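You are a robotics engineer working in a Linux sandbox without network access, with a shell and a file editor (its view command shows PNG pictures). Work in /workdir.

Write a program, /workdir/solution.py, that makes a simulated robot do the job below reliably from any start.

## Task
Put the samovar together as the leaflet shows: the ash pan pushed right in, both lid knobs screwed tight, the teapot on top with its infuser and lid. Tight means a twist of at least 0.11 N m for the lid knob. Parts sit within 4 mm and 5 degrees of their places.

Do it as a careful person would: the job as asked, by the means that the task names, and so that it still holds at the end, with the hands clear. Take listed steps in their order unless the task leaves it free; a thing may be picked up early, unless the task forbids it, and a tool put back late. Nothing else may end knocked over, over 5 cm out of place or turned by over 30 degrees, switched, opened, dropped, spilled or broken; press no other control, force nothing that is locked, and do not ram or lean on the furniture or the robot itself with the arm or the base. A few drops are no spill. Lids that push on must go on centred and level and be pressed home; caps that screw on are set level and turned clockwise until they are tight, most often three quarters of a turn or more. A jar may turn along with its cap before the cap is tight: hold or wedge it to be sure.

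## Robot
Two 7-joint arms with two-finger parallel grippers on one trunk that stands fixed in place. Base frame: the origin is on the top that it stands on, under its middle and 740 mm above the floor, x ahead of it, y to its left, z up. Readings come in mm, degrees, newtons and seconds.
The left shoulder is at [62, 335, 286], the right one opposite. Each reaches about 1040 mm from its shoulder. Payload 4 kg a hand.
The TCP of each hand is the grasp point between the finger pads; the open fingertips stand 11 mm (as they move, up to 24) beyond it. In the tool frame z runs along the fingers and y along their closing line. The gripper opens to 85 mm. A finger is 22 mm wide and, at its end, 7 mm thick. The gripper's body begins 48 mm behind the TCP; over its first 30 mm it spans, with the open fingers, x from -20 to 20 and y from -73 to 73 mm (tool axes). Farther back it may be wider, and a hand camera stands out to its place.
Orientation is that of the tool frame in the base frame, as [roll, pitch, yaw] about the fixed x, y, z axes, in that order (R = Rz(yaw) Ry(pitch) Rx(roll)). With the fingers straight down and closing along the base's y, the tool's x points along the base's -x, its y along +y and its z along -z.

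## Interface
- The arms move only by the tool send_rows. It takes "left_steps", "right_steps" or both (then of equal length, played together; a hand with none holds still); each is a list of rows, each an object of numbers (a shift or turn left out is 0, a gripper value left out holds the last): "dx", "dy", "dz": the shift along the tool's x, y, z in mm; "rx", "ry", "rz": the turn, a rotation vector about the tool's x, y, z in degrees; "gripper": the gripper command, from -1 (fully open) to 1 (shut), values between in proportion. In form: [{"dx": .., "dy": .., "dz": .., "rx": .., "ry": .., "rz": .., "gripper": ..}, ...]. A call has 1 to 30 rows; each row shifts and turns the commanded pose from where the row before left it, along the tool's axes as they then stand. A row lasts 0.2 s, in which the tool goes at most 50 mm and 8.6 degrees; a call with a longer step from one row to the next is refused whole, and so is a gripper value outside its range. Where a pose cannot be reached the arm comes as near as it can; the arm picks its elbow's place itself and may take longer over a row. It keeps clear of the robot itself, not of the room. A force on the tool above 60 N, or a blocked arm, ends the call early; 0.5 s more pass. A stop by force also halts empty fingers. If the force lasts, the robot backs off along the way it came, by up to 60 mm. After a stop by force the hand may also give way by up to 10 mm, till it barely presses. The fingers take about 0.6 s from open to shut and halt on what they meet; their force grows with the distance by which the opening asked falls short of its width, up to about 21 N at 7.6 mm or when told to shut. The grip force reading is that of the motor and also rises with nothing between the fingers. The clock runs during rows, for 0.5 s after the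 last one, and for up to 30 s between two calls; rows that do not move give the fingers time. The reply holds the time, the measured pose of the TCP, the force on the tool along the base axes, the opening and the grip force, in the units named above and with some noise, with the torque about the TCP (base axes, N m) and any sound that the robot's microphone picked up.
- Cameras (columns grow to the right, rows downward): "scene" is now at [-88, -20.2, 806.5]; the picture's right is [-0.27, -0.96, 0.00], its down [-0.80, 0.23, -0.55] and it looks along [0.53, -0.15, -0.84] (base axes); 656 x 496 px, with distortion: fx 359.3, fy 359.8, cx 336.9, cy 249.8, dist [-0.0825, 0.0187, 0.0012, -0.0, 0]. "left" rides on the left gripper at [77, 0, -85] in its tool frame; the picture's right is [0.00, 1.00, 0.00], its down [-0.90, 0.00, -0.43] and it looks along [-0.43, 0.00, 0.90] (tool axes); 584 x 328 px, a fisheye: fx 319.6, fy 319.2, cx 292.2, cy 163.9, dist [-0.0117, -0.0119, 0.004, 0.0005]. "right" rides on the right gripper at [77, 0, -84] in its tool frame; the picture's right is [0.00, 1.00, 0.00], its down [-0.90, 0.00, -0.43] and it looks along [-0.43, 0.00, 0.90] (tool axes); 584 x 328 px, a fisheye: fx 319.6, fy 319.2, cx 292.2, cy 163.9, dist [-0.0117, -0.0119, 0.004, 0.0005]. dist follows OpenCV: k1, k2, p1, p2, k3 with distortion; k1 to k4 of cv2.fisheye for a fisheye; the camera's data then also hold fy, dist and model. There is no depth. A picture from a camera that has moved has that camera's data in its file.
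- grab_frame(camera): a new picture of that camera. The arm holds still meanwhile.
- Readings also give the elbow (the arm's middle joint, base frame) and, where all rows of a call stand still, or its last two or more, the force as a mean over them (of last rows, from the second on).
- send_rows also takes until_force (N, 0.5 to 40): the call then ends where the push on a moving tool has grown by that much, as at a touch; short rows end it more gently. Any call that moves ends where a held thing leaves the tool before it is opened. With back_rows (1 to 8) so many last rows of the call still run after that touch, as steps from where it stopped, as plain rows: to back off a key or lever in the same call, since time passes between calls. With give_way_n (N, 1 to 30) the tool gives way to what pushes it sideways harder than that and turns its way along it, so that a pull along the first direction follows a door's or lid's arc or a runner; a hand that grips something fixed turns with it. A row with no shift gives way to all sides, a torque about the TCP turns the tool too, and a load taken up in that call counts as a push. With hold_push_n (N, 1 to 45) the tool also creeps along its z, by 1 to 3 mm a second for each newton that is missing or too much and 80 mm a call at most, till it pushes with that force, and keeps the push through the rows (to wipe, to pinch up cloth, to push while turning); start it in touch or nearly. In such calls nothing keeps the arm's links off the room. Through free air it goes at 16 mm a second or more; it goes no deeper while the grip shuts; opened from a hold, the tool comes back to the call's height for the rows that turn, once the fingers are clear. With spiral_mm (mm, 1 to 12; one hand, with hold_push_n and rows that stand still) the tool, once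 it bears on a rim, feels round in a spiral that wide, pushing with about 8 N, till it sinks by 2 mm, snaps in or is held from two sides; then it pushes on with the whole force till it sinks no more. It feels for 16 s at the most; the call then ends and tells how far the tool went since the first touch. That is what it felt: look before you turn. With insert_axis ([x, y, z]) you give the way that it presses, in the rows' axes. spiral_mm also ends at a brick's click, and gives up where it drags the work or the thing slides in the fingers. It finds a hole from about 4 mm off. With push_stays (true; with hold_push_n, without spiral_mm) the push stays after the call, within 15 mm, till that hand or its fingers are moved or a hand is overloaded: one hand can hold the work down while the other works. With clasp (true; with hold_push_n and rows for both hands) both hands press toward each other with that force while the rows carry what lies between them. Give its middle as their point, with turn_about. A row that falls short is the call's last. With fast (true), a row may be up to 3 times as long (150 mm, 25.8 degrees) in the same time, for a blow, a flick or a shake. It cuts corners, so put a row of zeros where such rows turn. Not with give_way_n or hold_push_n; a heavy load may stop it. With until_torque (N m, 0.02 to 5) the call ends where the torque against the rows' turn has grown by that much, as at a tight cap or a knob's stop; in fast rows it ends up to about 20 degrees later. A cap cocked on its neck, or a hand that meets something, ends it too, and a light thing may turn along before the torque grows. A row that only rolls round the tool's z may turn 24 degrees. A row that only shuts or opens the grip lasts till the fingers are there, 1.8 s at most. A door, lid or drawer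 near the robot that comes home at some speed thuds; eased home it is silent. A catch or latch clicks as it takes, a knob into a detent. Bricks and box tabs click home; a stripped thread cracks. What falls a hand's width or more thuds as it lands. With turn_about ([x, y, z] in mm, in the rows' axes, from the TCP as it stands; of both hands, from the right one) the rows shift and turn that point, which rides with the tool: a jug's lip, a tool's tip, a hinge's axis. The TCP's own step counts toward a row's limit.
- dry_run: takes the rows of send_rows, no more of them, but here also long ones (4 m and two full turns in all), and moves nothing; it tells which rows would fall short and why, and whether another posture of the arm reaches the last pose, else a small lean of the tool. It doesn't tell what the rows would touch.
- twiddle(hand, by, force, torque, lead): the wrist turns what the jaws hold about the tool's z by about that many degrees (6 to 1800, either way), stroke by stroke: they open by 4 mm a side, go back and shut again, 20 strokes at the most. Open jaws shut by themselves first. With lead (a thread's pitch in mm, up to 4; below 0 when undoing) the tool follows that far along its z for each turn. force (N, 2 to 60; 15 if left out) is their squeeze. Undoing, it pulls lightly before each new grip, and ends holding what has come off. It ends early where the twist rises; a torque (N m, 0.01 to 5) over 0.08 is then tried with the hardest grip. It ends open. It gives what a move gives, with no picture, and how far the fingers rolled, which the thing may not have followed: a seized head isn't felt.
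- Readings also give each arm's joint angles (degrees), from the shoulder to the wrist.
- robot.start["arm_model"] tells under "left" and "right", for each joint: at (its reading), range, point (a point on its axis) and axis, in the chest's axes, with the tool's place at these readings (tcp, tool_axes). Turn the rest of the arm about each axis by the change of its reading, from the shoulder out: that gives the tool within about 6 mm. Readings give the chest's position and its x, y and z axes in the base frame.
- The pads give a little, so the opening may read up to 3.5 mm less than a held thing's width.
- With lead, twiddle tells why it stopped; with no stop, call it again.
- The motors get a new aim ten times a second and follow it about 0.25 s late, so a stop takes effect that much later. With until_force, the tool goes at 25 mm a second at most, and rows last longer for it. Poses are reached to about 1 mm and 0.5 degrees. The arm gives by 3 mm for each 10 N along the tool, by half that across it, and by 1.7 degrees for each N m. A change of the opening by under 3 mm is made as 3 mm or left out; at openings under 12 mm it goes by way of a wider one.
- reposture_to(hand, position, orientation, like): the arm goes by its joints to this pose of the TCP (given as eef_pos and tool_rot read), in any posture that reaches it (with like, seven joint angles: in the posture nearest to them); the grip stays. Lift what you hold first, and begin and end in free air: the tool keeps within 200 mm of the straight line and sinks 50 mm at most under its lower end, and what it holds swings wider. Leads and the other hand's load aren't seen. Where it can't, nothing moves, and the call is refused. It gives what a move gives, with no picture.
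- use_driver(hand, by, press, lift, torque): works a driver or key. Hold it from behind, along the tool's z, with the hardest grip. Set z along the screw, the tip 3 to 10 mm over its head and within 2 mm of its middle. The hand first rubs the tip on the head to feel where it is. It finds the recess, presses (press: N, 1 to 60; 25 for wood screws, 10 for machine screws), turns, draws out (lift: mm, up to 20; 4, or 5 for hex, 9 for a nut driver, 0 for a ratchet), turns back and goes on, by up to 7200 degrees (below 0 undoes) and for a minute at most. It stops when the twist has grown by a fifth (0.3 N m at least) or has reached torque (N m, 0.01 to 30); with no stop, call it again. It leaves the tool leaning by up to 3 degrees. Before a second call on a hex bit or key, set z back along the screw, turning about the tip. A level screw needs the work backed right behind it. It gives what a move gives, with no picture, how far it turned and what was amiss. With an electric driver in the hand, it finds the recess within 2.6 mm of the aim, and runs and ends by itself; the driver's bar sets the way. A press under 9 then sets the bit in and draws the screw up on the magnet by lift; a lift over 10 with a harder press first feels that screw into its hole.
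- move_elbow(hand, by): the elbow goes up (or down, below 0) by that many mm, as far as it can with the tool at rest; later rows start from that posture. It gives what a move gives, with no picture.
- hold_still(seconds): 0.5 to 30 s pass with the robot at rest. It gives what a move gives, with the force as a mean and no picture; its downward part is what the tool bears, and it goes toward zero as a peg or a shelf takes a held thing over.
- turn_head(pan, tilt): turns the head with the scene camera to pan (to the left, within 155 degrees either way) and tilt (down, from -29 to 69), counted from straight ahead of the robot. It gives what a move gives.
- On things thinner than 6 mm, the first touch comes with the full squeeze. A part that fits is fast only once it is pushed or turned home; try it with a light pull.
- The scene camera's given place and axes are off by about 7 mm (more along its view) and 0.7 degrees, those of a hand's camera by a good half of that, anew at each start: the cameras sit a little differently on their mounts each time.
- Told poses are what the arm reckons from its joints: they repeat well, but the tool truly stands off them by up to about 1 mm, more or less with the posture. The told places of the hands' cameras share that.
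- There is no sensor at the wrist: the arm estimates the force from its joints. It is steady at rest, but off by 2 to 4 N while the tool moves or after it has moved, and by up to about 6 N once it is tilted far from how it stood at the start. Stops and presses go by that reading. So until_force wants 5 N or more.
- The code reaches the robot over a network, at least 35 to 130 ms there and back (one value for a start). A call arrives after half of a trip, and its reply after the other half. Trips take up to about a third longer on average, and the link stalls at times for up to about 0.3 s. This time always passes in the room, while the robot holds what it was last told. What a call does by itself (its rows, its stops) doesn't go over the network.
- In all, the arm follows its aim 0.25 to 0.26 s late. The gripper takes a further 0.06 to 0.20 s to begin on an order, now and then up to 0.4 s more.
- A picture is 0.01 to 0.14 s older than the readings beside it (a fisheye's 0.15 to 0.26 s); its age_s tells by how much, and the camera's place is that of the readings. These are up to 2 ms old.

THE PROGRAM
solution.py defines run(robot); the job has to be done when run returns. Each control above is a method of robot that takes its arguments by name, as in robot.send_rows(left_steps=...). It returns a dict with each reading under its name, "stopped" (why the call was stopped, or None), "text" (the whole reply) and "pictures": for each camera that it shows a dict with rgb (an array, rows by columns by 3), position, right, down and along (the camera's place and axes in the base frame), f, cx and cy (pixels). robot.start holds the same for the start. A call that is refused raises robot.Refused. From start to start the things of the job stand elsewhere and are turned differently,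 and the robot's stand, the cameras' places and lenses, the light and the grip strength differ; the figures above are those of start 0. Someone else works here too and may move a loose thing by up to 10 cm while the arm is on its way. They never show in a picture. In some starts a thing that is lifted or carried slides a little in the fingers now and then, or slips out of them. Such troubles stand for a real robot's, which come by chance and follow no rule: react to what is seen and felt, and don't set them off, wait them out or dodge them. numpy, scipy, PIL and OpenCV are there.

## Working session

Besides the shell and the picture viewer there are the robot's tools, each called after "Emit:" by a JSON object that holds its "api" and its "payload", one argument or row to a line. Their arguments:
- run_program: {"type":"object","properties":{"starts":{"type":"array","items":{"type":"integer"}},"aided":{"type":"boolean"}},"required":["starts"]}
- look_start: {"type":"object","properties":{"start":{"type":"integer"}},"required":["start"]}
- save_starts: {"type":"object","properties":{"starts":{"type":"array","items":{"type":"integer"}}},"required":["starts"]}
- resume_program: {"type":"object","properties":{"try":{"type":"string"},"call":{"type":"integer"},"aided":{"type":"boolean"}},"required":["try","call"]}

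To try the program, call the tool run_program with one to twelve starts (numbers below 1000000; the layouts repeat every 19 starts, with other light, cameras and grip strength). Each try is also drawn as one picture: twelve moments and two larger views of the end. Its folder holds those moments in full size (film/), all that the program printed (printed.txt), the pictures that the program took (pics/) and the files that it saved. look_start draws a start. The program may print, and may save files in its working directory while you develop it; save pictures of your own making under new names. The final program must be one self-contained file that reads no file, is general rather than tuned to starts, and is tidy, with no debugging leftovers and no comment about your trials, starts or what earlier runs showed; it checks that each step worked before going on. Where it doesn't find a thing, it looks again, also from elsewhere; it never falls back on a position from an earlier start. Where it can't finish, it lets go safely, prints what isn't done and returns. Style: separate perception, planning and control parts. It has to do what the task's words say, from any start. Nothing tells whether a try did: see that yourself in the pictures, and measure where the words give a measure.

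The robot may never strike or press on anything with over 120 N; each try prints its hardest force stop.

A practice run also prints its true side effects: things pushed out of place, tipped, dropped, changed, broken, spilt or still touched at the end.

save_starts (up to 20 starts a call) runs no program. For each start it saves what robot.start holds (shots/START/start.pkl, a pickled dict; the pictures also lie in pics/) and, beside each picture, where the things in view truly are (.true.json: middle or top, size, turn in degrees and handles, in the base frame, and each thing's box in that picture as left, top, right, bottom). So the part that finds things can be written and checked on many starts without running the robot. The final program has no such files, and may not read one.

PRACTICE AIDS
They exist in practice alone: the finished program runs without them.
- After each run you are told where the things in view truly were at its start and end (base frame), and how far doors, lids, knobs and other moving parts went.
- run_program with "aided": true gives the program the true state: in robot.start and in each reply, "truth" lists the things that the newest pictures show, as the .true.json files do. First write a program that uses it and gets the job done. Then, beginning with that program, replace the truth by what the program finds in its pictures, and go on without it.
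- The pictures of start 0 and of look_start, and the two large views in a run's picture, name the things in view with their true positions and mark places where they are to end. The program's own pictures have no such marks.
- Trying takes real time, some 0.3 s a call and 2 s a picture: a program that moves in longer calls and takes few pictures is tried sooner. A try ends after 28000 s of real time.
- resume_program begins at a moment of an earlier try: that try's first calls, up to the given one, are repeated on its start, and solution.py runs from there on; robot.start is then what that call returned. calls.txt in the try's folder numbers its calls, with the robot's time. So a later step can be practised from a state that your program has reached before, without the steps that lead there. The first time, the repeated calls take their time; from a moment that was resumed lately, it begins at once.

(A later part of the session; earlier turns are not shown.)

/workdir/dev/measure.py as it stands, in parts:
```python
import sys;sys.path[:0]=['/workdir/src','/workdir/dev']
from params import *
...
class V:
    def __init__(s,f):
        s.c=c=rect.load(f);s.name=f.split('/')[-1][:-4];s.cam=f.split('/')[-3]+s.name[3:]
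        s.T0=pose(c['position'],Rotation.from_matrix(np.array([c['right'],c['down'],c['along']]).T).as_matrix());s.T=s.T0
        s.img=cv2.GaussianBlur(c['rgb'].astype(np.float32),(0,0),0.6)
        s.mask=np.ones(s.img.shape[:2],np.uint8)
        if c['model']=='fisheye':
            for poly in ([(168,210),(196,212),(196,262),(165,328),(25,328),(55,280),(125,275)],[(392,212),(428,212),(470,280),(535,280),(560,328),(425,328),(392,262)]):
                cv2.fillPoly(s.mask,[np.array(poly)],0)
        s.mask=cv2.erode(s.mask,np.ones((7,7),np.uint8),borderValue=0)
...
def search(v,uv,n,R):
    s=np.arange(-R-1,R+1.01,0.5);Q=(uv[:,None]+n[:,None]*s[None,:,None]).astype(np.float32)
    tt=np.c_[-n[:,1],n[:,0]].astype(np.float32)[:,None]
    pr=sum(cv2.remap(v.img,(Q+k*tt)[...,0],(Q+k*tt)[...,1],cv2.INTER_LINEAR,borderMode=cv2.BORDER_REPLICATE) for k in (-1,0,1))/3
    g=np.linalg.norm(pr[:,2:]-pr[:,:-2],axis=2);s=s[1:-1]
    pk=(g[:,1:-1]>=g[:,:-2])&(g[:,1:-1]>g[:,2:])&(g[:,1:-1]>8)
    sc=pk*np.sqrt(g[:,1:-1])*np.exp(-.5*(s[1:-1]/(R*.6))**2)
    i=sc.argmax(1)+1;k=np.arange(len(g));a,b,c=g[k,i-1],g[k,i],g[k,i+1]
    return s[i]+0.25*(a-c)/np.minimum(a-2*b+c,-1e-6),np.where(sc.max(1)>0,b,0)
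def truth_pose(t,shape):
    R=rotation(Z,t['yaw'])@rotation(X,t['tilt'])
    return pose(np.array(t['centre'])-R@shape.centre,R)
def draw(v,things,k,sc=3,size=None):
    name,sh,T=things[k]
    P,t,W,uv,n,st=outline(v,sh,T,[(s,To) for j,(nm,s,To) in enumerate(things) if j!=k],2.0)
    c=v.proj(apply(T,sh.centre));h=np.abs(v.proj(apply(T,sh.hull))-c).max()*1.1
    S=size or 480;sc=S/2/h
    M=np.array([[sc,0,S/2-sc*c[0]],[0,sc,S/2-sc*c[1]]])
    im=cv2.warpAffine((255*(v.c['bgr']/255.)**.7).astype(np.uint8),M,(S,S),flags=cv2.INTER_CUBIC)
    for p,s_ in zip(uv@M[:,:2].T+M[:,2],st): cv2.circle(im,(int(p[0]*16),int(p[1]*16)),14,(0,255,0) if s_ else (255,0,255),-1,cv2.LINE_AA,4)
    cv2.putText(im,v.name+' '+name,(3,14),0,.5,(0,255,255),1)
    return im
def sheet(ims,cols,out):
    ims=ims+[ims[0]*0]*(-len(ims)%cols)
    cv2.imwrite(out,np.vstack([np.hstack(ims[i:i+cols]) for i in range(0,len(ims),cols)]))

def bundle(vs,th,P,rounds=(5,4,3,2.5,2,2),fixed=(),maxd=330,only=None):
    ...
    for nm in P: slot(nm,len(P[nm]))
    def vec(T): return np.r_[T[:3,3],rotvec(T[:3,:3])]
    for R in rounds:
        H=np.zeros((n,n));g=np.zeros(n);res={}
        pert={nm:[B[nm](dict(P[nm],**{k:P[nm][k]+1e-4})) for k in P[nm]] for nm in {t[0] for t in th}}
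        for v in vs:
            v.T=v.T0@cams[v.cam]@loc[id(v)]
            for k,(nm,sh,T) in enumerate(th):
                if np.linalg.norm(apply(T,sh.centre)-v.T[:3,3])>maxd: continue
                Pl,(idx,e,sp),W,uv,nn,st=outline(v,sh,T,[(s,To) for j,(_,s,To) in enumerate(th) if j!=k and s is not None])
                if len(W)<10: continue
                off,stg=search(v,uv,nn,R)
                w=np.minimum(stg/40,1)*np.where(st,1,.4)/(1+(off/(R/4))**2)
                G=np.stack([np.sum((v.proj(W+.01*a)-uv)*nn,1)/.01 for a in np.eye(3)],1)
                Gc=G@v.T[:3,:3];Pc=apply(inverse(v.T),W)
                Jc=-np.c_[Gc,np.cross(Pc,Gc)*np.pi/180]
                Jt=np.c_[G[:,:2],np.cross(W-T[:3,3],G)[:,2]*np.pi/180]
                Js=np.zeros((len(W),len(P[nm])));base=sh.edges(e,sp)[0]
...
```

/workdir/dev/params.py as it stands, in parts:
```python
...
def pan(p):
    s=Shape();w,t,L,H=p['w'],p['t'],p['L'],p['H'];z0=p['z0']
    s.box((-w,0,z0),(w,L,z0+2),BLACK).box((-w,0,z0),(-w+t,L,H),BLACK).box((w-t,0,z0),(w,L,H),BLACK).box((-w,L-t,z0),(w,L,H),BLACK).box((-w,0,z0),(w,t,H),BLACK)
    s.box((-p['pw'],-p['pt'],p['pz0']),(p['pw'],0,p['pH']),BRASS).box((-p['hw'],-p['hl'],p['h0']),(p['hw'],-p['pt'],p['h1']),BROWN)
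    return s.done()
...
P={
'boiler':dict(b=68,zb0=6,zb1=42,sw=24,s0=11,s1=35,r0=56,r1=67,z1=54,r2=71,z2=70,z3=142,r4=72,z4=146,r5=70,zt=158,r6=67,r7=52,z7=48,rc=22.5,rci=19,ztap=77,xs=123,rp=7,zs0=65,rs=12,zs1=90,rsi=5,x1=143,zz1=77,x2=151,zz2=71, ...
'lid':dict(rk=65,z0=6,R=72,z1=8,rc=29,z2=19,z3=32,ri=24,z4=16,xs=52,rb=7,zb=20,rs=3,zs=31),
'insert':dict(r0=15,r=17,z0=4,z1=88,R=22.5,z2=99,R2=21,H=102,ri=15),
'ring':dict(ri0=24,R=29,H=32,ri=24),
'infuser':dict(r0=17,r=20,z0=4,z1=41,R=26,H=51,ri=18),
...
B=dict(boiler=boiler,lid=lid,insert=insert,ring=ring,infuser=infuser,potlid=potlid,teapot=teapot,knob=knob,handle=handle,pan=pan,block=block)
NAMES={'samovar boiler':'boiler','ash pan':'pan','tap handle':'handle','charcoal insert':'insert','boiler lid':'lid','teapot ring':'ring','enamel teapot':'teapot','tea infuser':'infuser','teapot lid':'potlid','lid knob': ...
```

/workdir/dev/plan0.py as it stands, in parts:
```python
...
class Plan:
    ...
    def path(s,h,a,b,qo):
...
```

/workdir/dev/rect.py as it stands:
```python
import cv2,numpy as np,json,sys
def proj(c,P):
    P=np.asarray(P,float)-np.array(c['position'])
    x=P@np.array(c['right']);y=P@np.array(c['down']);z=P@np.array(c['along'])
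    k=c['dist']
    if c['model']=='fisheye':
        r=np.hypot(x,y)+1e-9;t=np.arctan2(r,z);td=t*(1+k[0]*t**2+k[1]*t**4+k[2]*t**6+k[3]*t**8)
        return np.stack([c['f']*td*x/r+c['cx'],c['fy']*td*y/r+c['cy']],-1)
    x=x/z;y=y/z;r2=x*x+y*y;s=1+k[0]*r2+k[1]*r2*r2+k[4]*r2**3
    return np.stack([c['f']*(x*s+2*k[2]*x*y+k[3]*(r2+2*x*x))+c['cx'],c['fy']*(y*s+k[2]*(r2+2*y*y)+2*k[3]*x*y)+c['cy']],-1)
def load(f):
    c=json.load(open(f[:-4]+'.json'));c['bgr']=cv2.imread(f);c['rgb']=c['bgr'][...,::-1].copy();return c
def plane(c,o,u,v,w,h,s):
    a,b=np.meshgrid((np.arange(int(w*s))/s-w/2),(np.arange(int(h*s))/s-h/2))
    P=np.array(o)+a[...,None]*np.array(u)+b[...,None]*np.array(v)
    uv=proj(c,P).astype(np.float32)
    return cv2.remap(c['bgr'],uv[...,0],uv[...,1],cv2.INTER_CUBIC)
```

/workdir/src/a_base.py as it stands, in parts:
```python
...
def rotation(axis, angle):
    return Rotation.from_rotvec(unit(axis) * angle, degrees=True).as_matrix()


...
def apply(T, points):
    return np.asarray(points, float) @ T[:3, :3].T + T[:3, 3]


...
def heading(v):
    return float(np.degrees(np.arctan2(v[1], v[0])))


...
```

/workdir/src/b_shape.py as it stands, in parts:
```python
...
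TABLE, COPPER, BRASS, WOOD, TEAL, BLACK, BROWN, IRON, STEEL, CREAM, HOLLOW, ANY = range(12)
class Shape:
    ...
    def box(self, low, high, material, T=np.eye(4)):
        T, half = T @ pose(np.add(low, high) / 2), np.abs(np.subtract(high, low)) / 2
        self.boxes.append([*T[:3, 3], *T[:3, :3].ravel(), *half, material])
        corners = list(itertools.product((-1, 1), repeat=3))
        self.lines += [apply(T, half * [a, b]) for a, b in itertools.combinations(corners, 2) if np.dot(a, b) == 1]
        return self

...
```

View /workdir/pics/a.png

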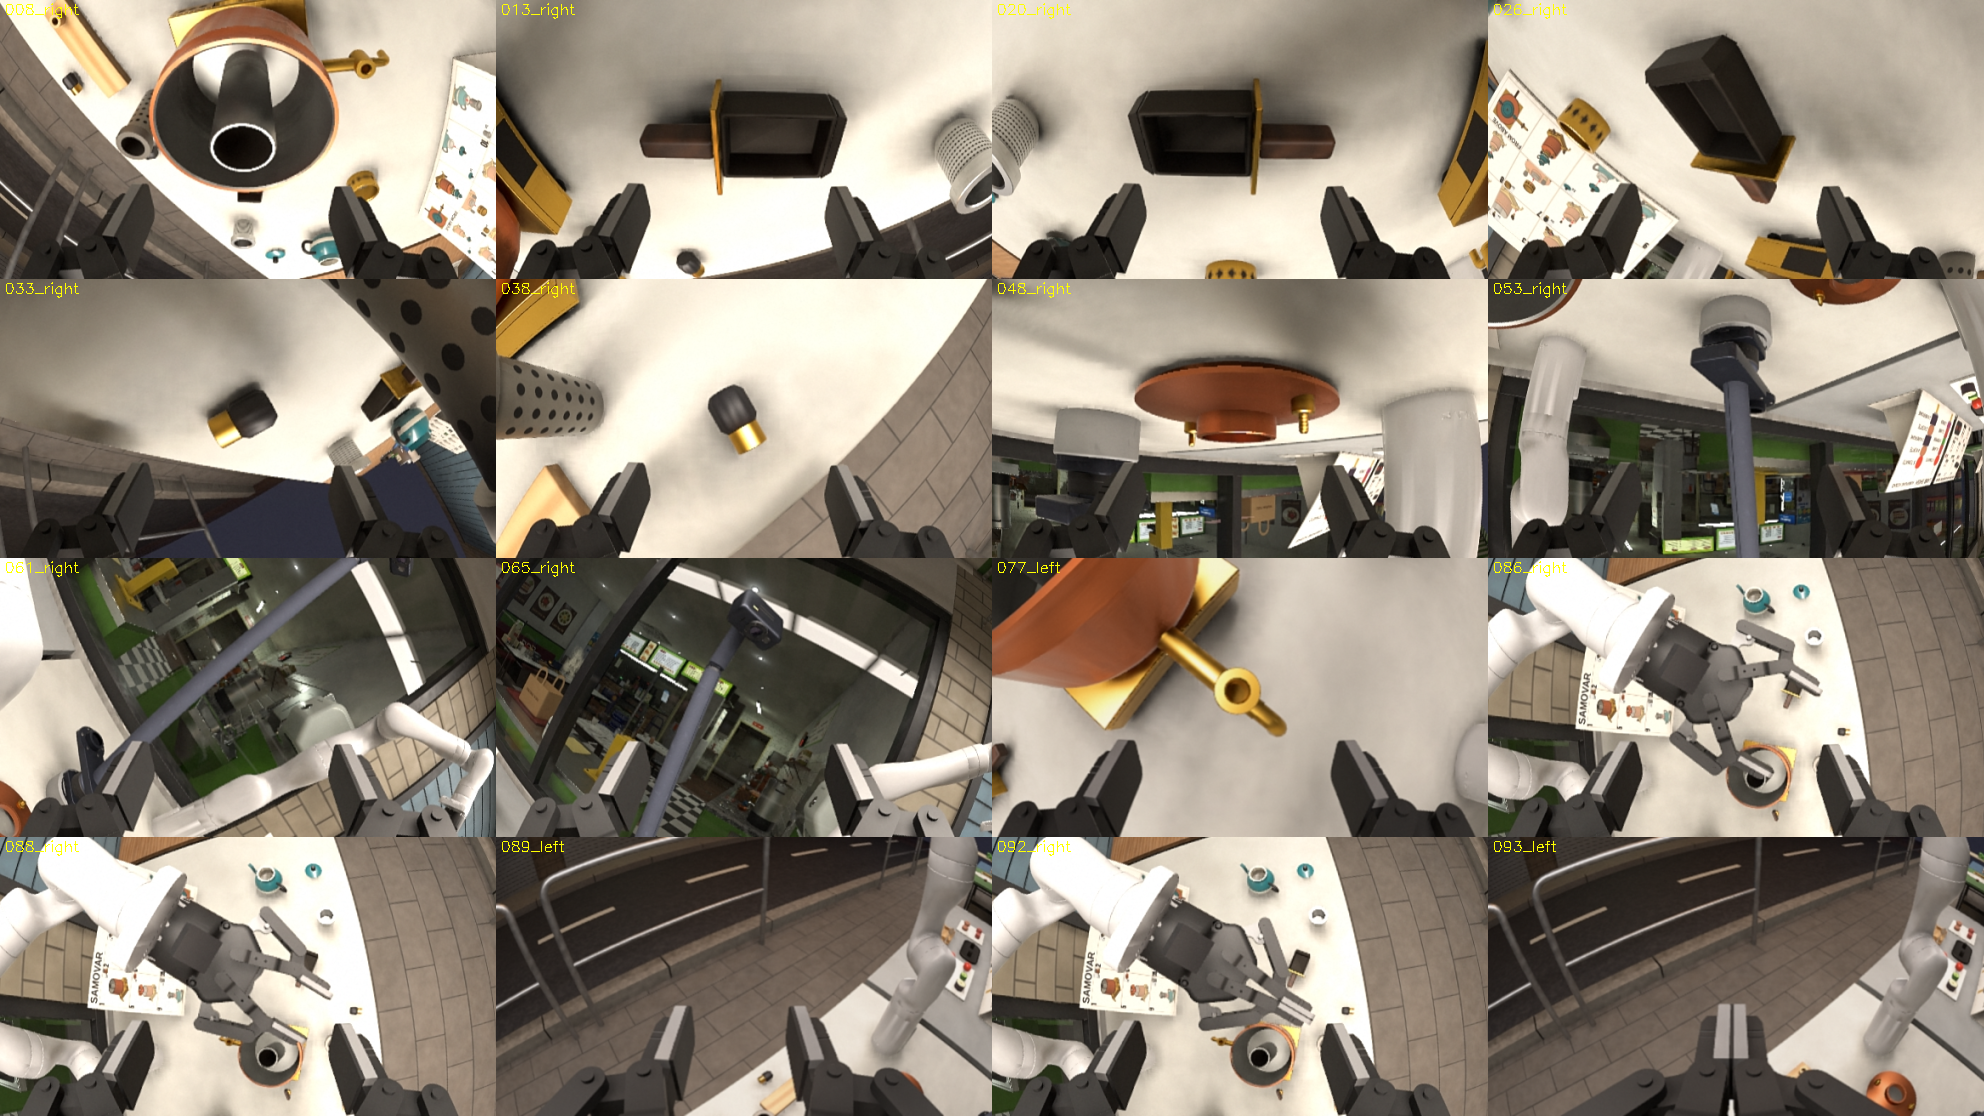

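```bash
cd /workdir; python3 - <<'EOF'
import sys;sys.path[:0]=['/workdir/src','/workdir/dev']
from measure import *
G=np.array([[0.001,-1,0,450.2],[-0.28736,0,-0.95782,-19.6],[0.95782,0.001,-0.28736,480.2],[0,0,0,1]])
ims=[]
def grid(im,w,h,s,ox,oy,st=20):
    for k in range(-1000,1001,st):
        x=int((k-ox+w/2)*s);y=int((k-oy+h/2)*s)
        cv2.line(im,(x,0),(x,im.shape[0]),(0,200,0),1);cv2.line(im,(0,y),(im.shape[1],y),(0,200,0),1)
        cv2.putText(im,str(k),(x+1,10),0,.35,(0,255,255));cv2.putText(im,str(k),(1,y-1),0,.35,(0,255,255))
    return im
for n in ('086','088','092'):
    c=rect.load(f'runs/007_start9/pics/{n}_right.png');c['bgr']=(255*(c['bgr']/255)**.7).astype(np.uint8)
    ims.append(grid(rect.plane(c,apply(G,[12,0,-60]),G[:3,1],G[:3,2],160,200,4),160,200,4,0,-60))
top=np.hstack(ims)
c=rect.load('runs/007_start9/pics/053_right.png');c['bgr']=(255*(c['bgr']/255)**.6).astype(np.uint8)
a=grid(rect.plane(c,[0,0,150],[.34,.94,0],[0,0,-1],320,400,2),320,400,2,0,-150,50)
c=rect.load('runs/007_start9/pics/061_right.png');c['bgr']=(255*(c['bgr']/255)**.6).astype(np.uint8)
b=grid(rect.plane(c,[0,0,400],[1,0,0],[0,0,-1],640,800,1),640,800,1,0,-400,100)
c=rect.load('runs/004_start5/pics/005_right.png')
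t=np.radians(63);R=rotation(Z,1)
d=grid(rect.plane(c,np.array([601,294,133])+R@[0,-96.5+133/np.tan(t),0],R[:,0],-R@[0,np.cos(t),np.sin(t)],480,600,4/3),480,600,4/3,0,0,50)
cv2.imwrite('pics/a.png',np.vstack([top,np.hstack([a,b,d])]))
EOF
```

```text
(no output)
```

View /workdir/pics/a.png

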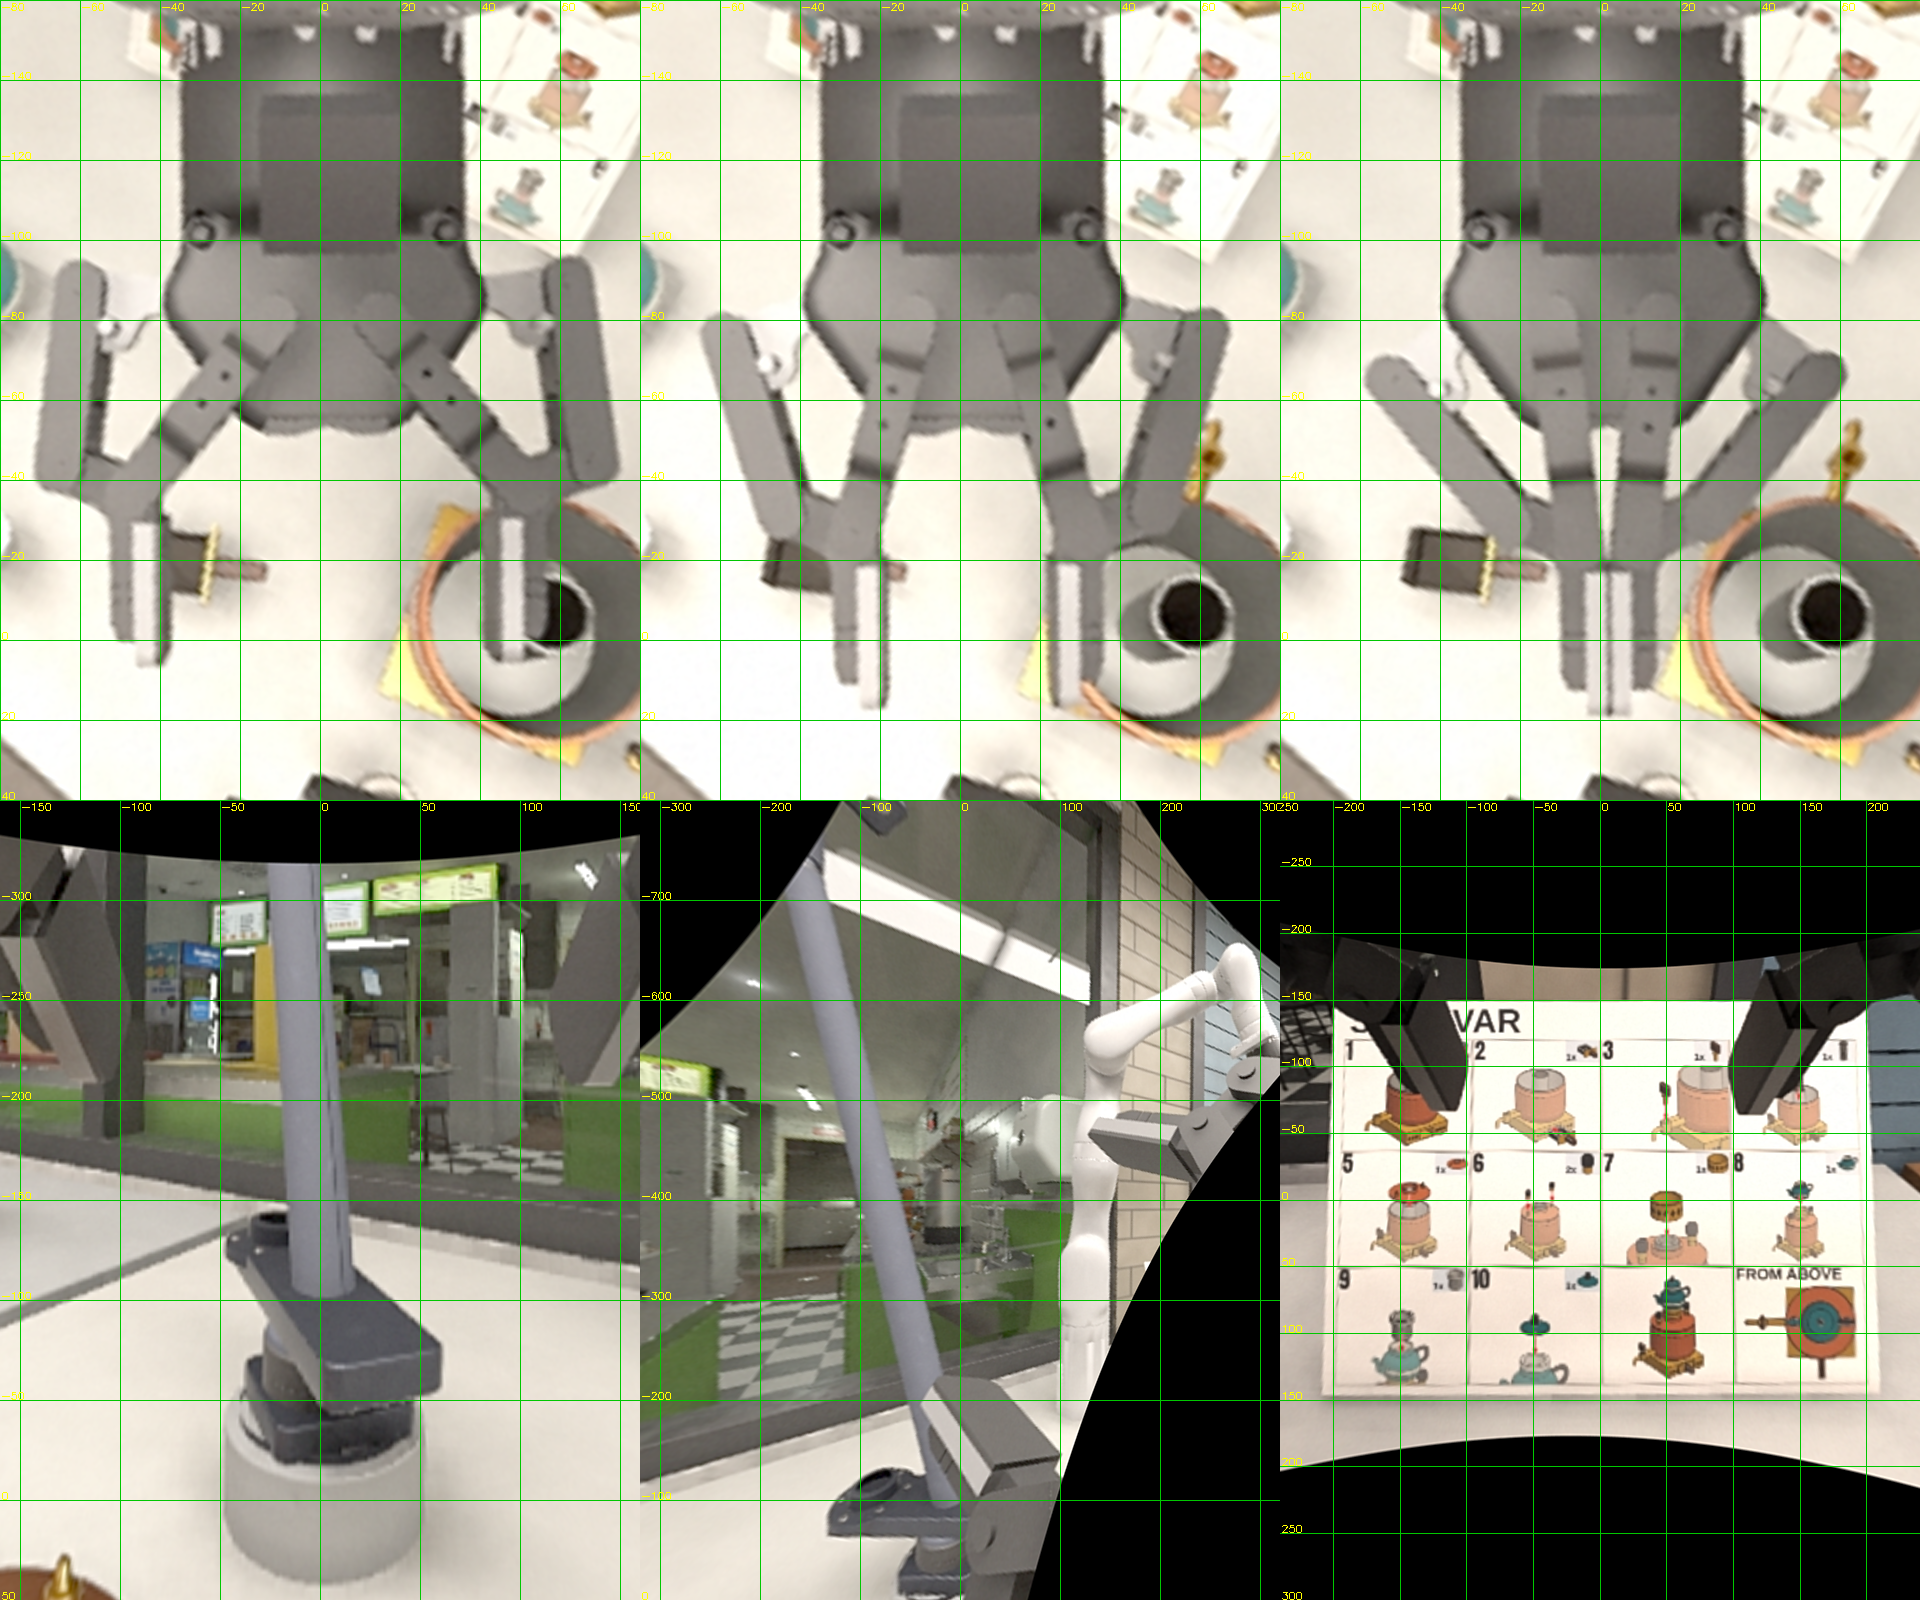

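```bash
cd /workdir
python3 - <<'EOF'
s=open('dev/measure.py').read()
s=s.replace("s.img=cv2.GaussianBlur(c['rgb'].astype(np.float32),(0,0),0.6)","s.img=cv2.GaussianBlur((c['rgb'].astype(np.float32)/255)**2.2,(0,0),0.6)")
s=s.replace("g=np.linalg.norm(pr[:,2:]-pr[:,:-2],axis=2);s=s[1:-1]","g=np.linalg.norm(pr[:,2:]-pr[:,:-2],axis=2);s=s[1:-1];gam=255*g/2.2/(pr[:,1:-1].mean(2)+.005)**.545")
s=s.replace("&(g[:,1:-1]>8)","&(gam[:,1:-1]>8)").replace("np.sqrt(g[:,1:-1])","np.sqrt(gam[:,1:-1])").replace("np.minimum(a-2*b+c,-1e-6),np.where(sc.max(1)>0,b,0)","np.minimum(a-2*b+c,-1e-9),np.where(sc.max(1)>0,gam[k,i],0)")
s=s.replace("if np.linalg.norm(apply(T,sh.centre)-v.T[:3,3])>maxd: continue","if np.linalg.norm(apply(T,sh.centre)-v.T[:3,3])>maxd or k not in v.own: continue").replace("enumerate(th) if j!=k and s is not None]","enumerate(th) if j!=k and j in v.own]").replace("enumerate(things) if j!=k]","enumerate(things) if j!=k and j in v.own]")
open('dev/measure.py','w').write(s)
s=open('dev/params.py').read()
i=s.index("P={");j=s.index("B=dict")
s=s[:i]+'''P={
'boiler':dict(b=70,zb0=8,zb1=43.0,sw=22.5,s0=13.0,s1=40,r0=58,r1=67,z1=55,r2=71.5,z2=70,z3=140,r4=72,z4=143,r5=70,zt=160,r6=67,r7=56,z7=50,rc=22.5,rci=19.5,ztap=75.0,xs=120,rp=7,zs0=63.0,rs=11,zs1=88,rsi=5.3,x1=145,zz1=75,x2=151,zz2=69,x3=152,zz3=54,rq=5),
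'lid':dict(rk=65.0,z0=6,R=72.0,z1=8.5,rc=28,z2=15.5,z3=30,ri=24,z4=14,xs=54,rb=6.5,zb=20,rs=2.7,zs=32),
'insert':dict(r0=16,r=18.0,z0=2.4,z1=90,R=22.5,z2=101,R2=21.6,H=102,ri=15),
'ring':dict(ri0=24,R=29,H=32,ri=24.5),
'infuser':dict(r0=17.5,r=21,z0=5,z1=39,R=26,H=51,ri=19),
'potlid':dict(r0=16,z0=6,R=26,z1=8,r2=16.4,z2=12.0,rk=7.5,z3=14.1,z4=28,rt=5.0,H=31),
'teapot':dict(rf=23,zf=5,r0=29.7,r1=38,z1=17,r2=40,z2=25,r3=39.5,z3=37,r4=36,z4=47,r5=30,z5=56,rn=26,z6=60,H=72,ri=22,sx0=39,sz0=26.0,sx1=60,sz1=30.5,sx2=67,sz2=54.0,sx3=76,sz3=61.5,sr0=5,sr=5,hx0=27,hz0=50,hx1=49,hz1=52.3,hx2=58,hz2=47.7,hx3=61,hz3=37.9,hx4=56,hz4=23.8,hx5=35.0,hz5=20.8,hr=4),
'knob':dict(ri=3.5,rb=8.5,z0=11.5,r0=8.7,R=11,z1=14.5,z2=29,rt=8.0,H=33),
'handle':dict(r0=4,r=4.7,z0=1.5,z1=21.5,R=8,z2=24,t=3.8,w=15,z3=25.5,H=47),
'pan':dict(w=22,t=3,L=57,H=23,z0=0.3,pw=29,pt=3,pz0=0.3,pH=28,hw=7,hl=42,h0=8,h1=22.0,nw=20,L2=63,n0=2,n1=21),
'block':dict(H=16,R=10,ri=5.3,x=56),
}
'''+s[j:]
s=s.replace("    s.box((-p['pw']","    s.box((-p['nw'],L,p['n0']),(p['nw'],p['L2'],p['n1']),BLACK)\n    s.box((-p['pw']")
open('dev/params.py','w').write(s)
EOF
cat > dev/fit1.py <<'EOF'
import sys;sys.path[:0]=['/workdir/src','/workdir/dev']
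from measure import *
vs={};th=[];ix={}
for run,st,last in (('006_start17',17,999),('007_start9',9,80)):
    own=set()
    for f in sorted(glob.glob(f'runs/{run}/pics/*.png'))[3:]:
        k=f.split('/')[-1][:3]
        if int(k)<last: vs[st,k]=V(f);vs[st,k].own=own
    for t in json.load(open(f'shots/{st}/pics/000_scene.true.json'))['things']:
        n=NAMES[t['name']]
        if n=='leaflet':continue
        if t['centre'][:2]==[423,-8]: t['centre'][:2]=[415,60];t['yaw']=32
        sh=B[n](P[n]);own.add(len(th));ix[st,n]=len(th);th.append((n,sh,truth_pose(t,sh)))
bundle(list(vs.values()),th,P,rounds=(6,5,4,4,3,3,2.5,2,2,2),fixed={('pan','t'),('knob','ri'),('lid','rs'),('teapot','z1'),('teapot','ri'),('pan','z0')})
for n,sh,T in th: print(n,np.round(apply(T,sh.centre),1),round(heading(T[:3,0]),1),np.round(np.ptp(sh.hull,axis=0),1),np.round(sh.centre,1))
pickle.dump((P,[(n,T) for n,_,T in th],{k:(v.T,v.own) for k,v in vs.items()}),open('dev/fit17.pkl','wb'))
L=[(9,'008','boiler'),(9,'077','boiler'),(17,'019','boiler'),(9,'048','lid'),(9,'013','pan'),(9,'026','pan'),(17,'243','teapot'),(17,'248','teapot')]
sheet([draw(vs[s,a],th,ix[s,b],size=500) for s,a,b in L],4,'pics/a.png')
EOF
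time python3 dev/fit1.py | tail -n +9
```

```text
2 {'boiler': 0.51, 'pan': 0.37, 'ring': 0.25, 'handle': 0.4, 'insert': 0.21, 'lid': 0.18, 'knob': 0.31, 'block': 0.54, 'infuser': 0.35, 'potlid': 0.11, 'teapot': 0.47}
2 {'boiler': 0.49, 'pan': 0.37, 'ring': 0.25, 'handle': 0.39, 'insert': 0.21, 'lid': 0.18, 'knob': 0.3, 'block': 0.54, 'infuser': 0.34, 'potlid': 0.11, 'teapot': 0.47}
006_start17_right [-0.32 -1.19 -1.   -0.28 -0.21  0.11]
006_start17_left [ 1.26 -1.28  3.05 -0.56 -0.07 -0.32]
007_start9_right [ 1.81 -1.69 -1.21 -0.29 -0.08 -0.45]
007_start9_left [-1.7   3.17  2.57  1.6   0.62  0.84]
view rms [0.15 0.2  0.17 0.02 0.03 0.02]
'boiler':dict(b=70.2,zb0=8.4,zb1=44.7,sw=23.0,s0=15.0,s1=43.5,r0=61.0,r1=64.8,z1=55.9,r2=72.3,z2=74.5,z3=140.1,r4=72.8,z4=142.9,r5=68.1,zt=162.2,r6=67.1,r7=56.5,z7=56.3,rc=22.6,rci=20.4,ztap=76.1,xs=119.9,rp=6.8,zs0=63.9,rs=11.0,zs1=89.3,rsi=5.5,x1=146.8,zz1=75.7,x2=150.5,zz2=68.4,x3=151.9,zz3=54.1,rq=4.9),
'lid':dict(rk=63.7,z0=5.9,R=72.1,z1=8.8,rc=27.6,z2=15.2,z3=29.8,ri=24.1,z4=14.2,xs=55.1,rb=7.0,zb=19.7,rs=2.7,zs=31.1),
'insert':dict(r0=16.9,r=18.1,z0=2.2,z1=89.6,R=22.6,z2=100.3,R2=21.9,H=101.7,ri=15.0),
'ring':dict(ri0=24.6,R=28.7,H=31.9,ri=25.1),
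'infuser':dict(r0=17.4,r=21.0,z0=5.5,z1=38.7,R=25.7,H=50.0,ri=19.1),
'potlid':dict(r0=12.3,z0=7.4,R=25.9,z1=7.4,r2=16.7,z2=12.0,rk=7.4,z3=13.8,z4=26.9,rt=5.0,H=30.0),
'teapot':dict(rf=24.3,zf=4.2,r0=29.5,r1=36.4,z1=17.0,r2=38.7,z2=22.2,r3=40.2,z3=37.8,r4=35.4,z4=46.2,r5=28.9,z5=55.2,rn=25.6,z6=59.8,H=71.3,ri=22.0,sx0=39.6,sz0=24.3,sx1=59.3,sz1=31.6,sx2=64.6,sz2=54.2,sx3=74.1,sz3=61.5,sr0=5.0,sr=5.0,hx0=27.1,hz0=49.1,hx1=51.9,hz1=52.1,hx2=60.5,hz2=47.1,hx3=63.5,hz3=36.6,hx4=57.9,hz4=23.1,hx5=35.0,hz5=20.5,hr=4.1),
'knob':dict(ri=3.5,rb=8.4,z0=11.4,r0=8.4,R=10.8,z1=14.6,z2=28.4,rt=8.1,H=32.8),
'handle':dict(r0=4.4,r=4.8,z0=2.0,z1=19.2,R=8.1,z2=22.2,t=3.6,w=14.5,z3=25.4,H=45.4),
'pan':dict(w=21.9,t=3.0,L=57.9,H=21.5,z0=0.3,pw=29.0,pt=1.9,pz0=0.0,pH=27.4,hw=6.9,hl=42.5,h0=8.8,h1=21.0,nw=19.7,L2=62.8,n0=1.8,n1=19.3),
'block':dict(H=15.0,R=9.8,ri=5.6,x=56.0),
boiler [359.9 243.1  90.2] 65.8 [229.4 145.6 171.6] [-41.9  -0.   94.2]
pan [582.9 160.5  13.6] 132.8 [ 58.1 105.3  27.4] [ 0.  10.1 13.7]
handle [ 220.4 -175.    23.2] 139.4 [15.6 29.1 45.4] [ 0.   0.  22.7]
insert [147.3 196.1  50.8] 177.0 [ 45.   44.9 101.7] [-0.1 -0.1 50.8]
lid [164.  -67.5  15.5] -47.8 [144.1 144.1  31.1] [ 0.   0.  15.5]
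ring [462.1  84.3  15.9] 148.0 [57.4 56.9 31.9] [ 0.   0.  15.9]
teapot [610.2 511.7  35.6] 129.0 [144.5  80.2  71.3] [-4.9 -0.1 35.6]
infuser [684.5 305.4  25.5] 42.0 [51.4 51.4 50. ] [-0.  0. 25.]
potlid [778.4 509.9  15.5] -175.0 [51.8 51.8 30. ] [-0.  0. 15.]
knob [300.  -58.8  11. ] 120.8 [20.8 20.8 32.8] [ 0.   0.  16.4]
knob [415.3  59.7  11. ] 31.9 [20.8 20.8 32.8] [ 0.   0.  16.4]
block [334.9 -99.3  15. ] 30.2 [160.  44.  30.] [ 0.  0. 15.]
boiler [304.6  40.2  90.2] -69.2 [229.4 145.6 171.6] [-41.9  -0.   94.2]
pan [541.9  53.6  13.6] -82.2 [ 58.1 105.3  27.4] [ 0.  10.1 13.7]
handle [230.  -86.   23.2] 143.0 [15.6 29.1 45.4] [ 0.   0.  22.7]
insert [ 411.  -109.    50.8] -40.0 [ 45.   44.9 101.7] [-0.1 -0.1 50.8]
lid [  72.8 -159.    15.5] -47.7 [144.1 144.1  31.1] [ 0.   0.  15.5]
ring [521.2 257.4  15.9] 18.0 [57.4 56.9 31.9] [ 0.   0.  15.9]
teapot [724.6 273.7  35.6] -99.0 [144.5  80.2  71.3] [-4.9 -0.1 35.6]
infuser [695.8  68.2  25.5] 148.0 [51.4 51.4 50. ] [-0.  0. 25.]
potlid [825.  178.   15.5] -142.0 [51.8 51.8 30. ] [-0.  0. 15.]
knob [ 398.9 -243.9   11. ] 35.0 [20.8 20.8 32.8] [ 0.   0.  16.4]
knob [ 515.4 -119.    11. ] -70.0 [20.8 20.8 32.8] [ 0.   0.  16.4]
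block [ 336.1 -212.6   15. ] 38.6 [160.  44.  30.] [ 0.  0. 15.]
real	0m34.557s
user	0m43.270s
sys	0m0.631s
```

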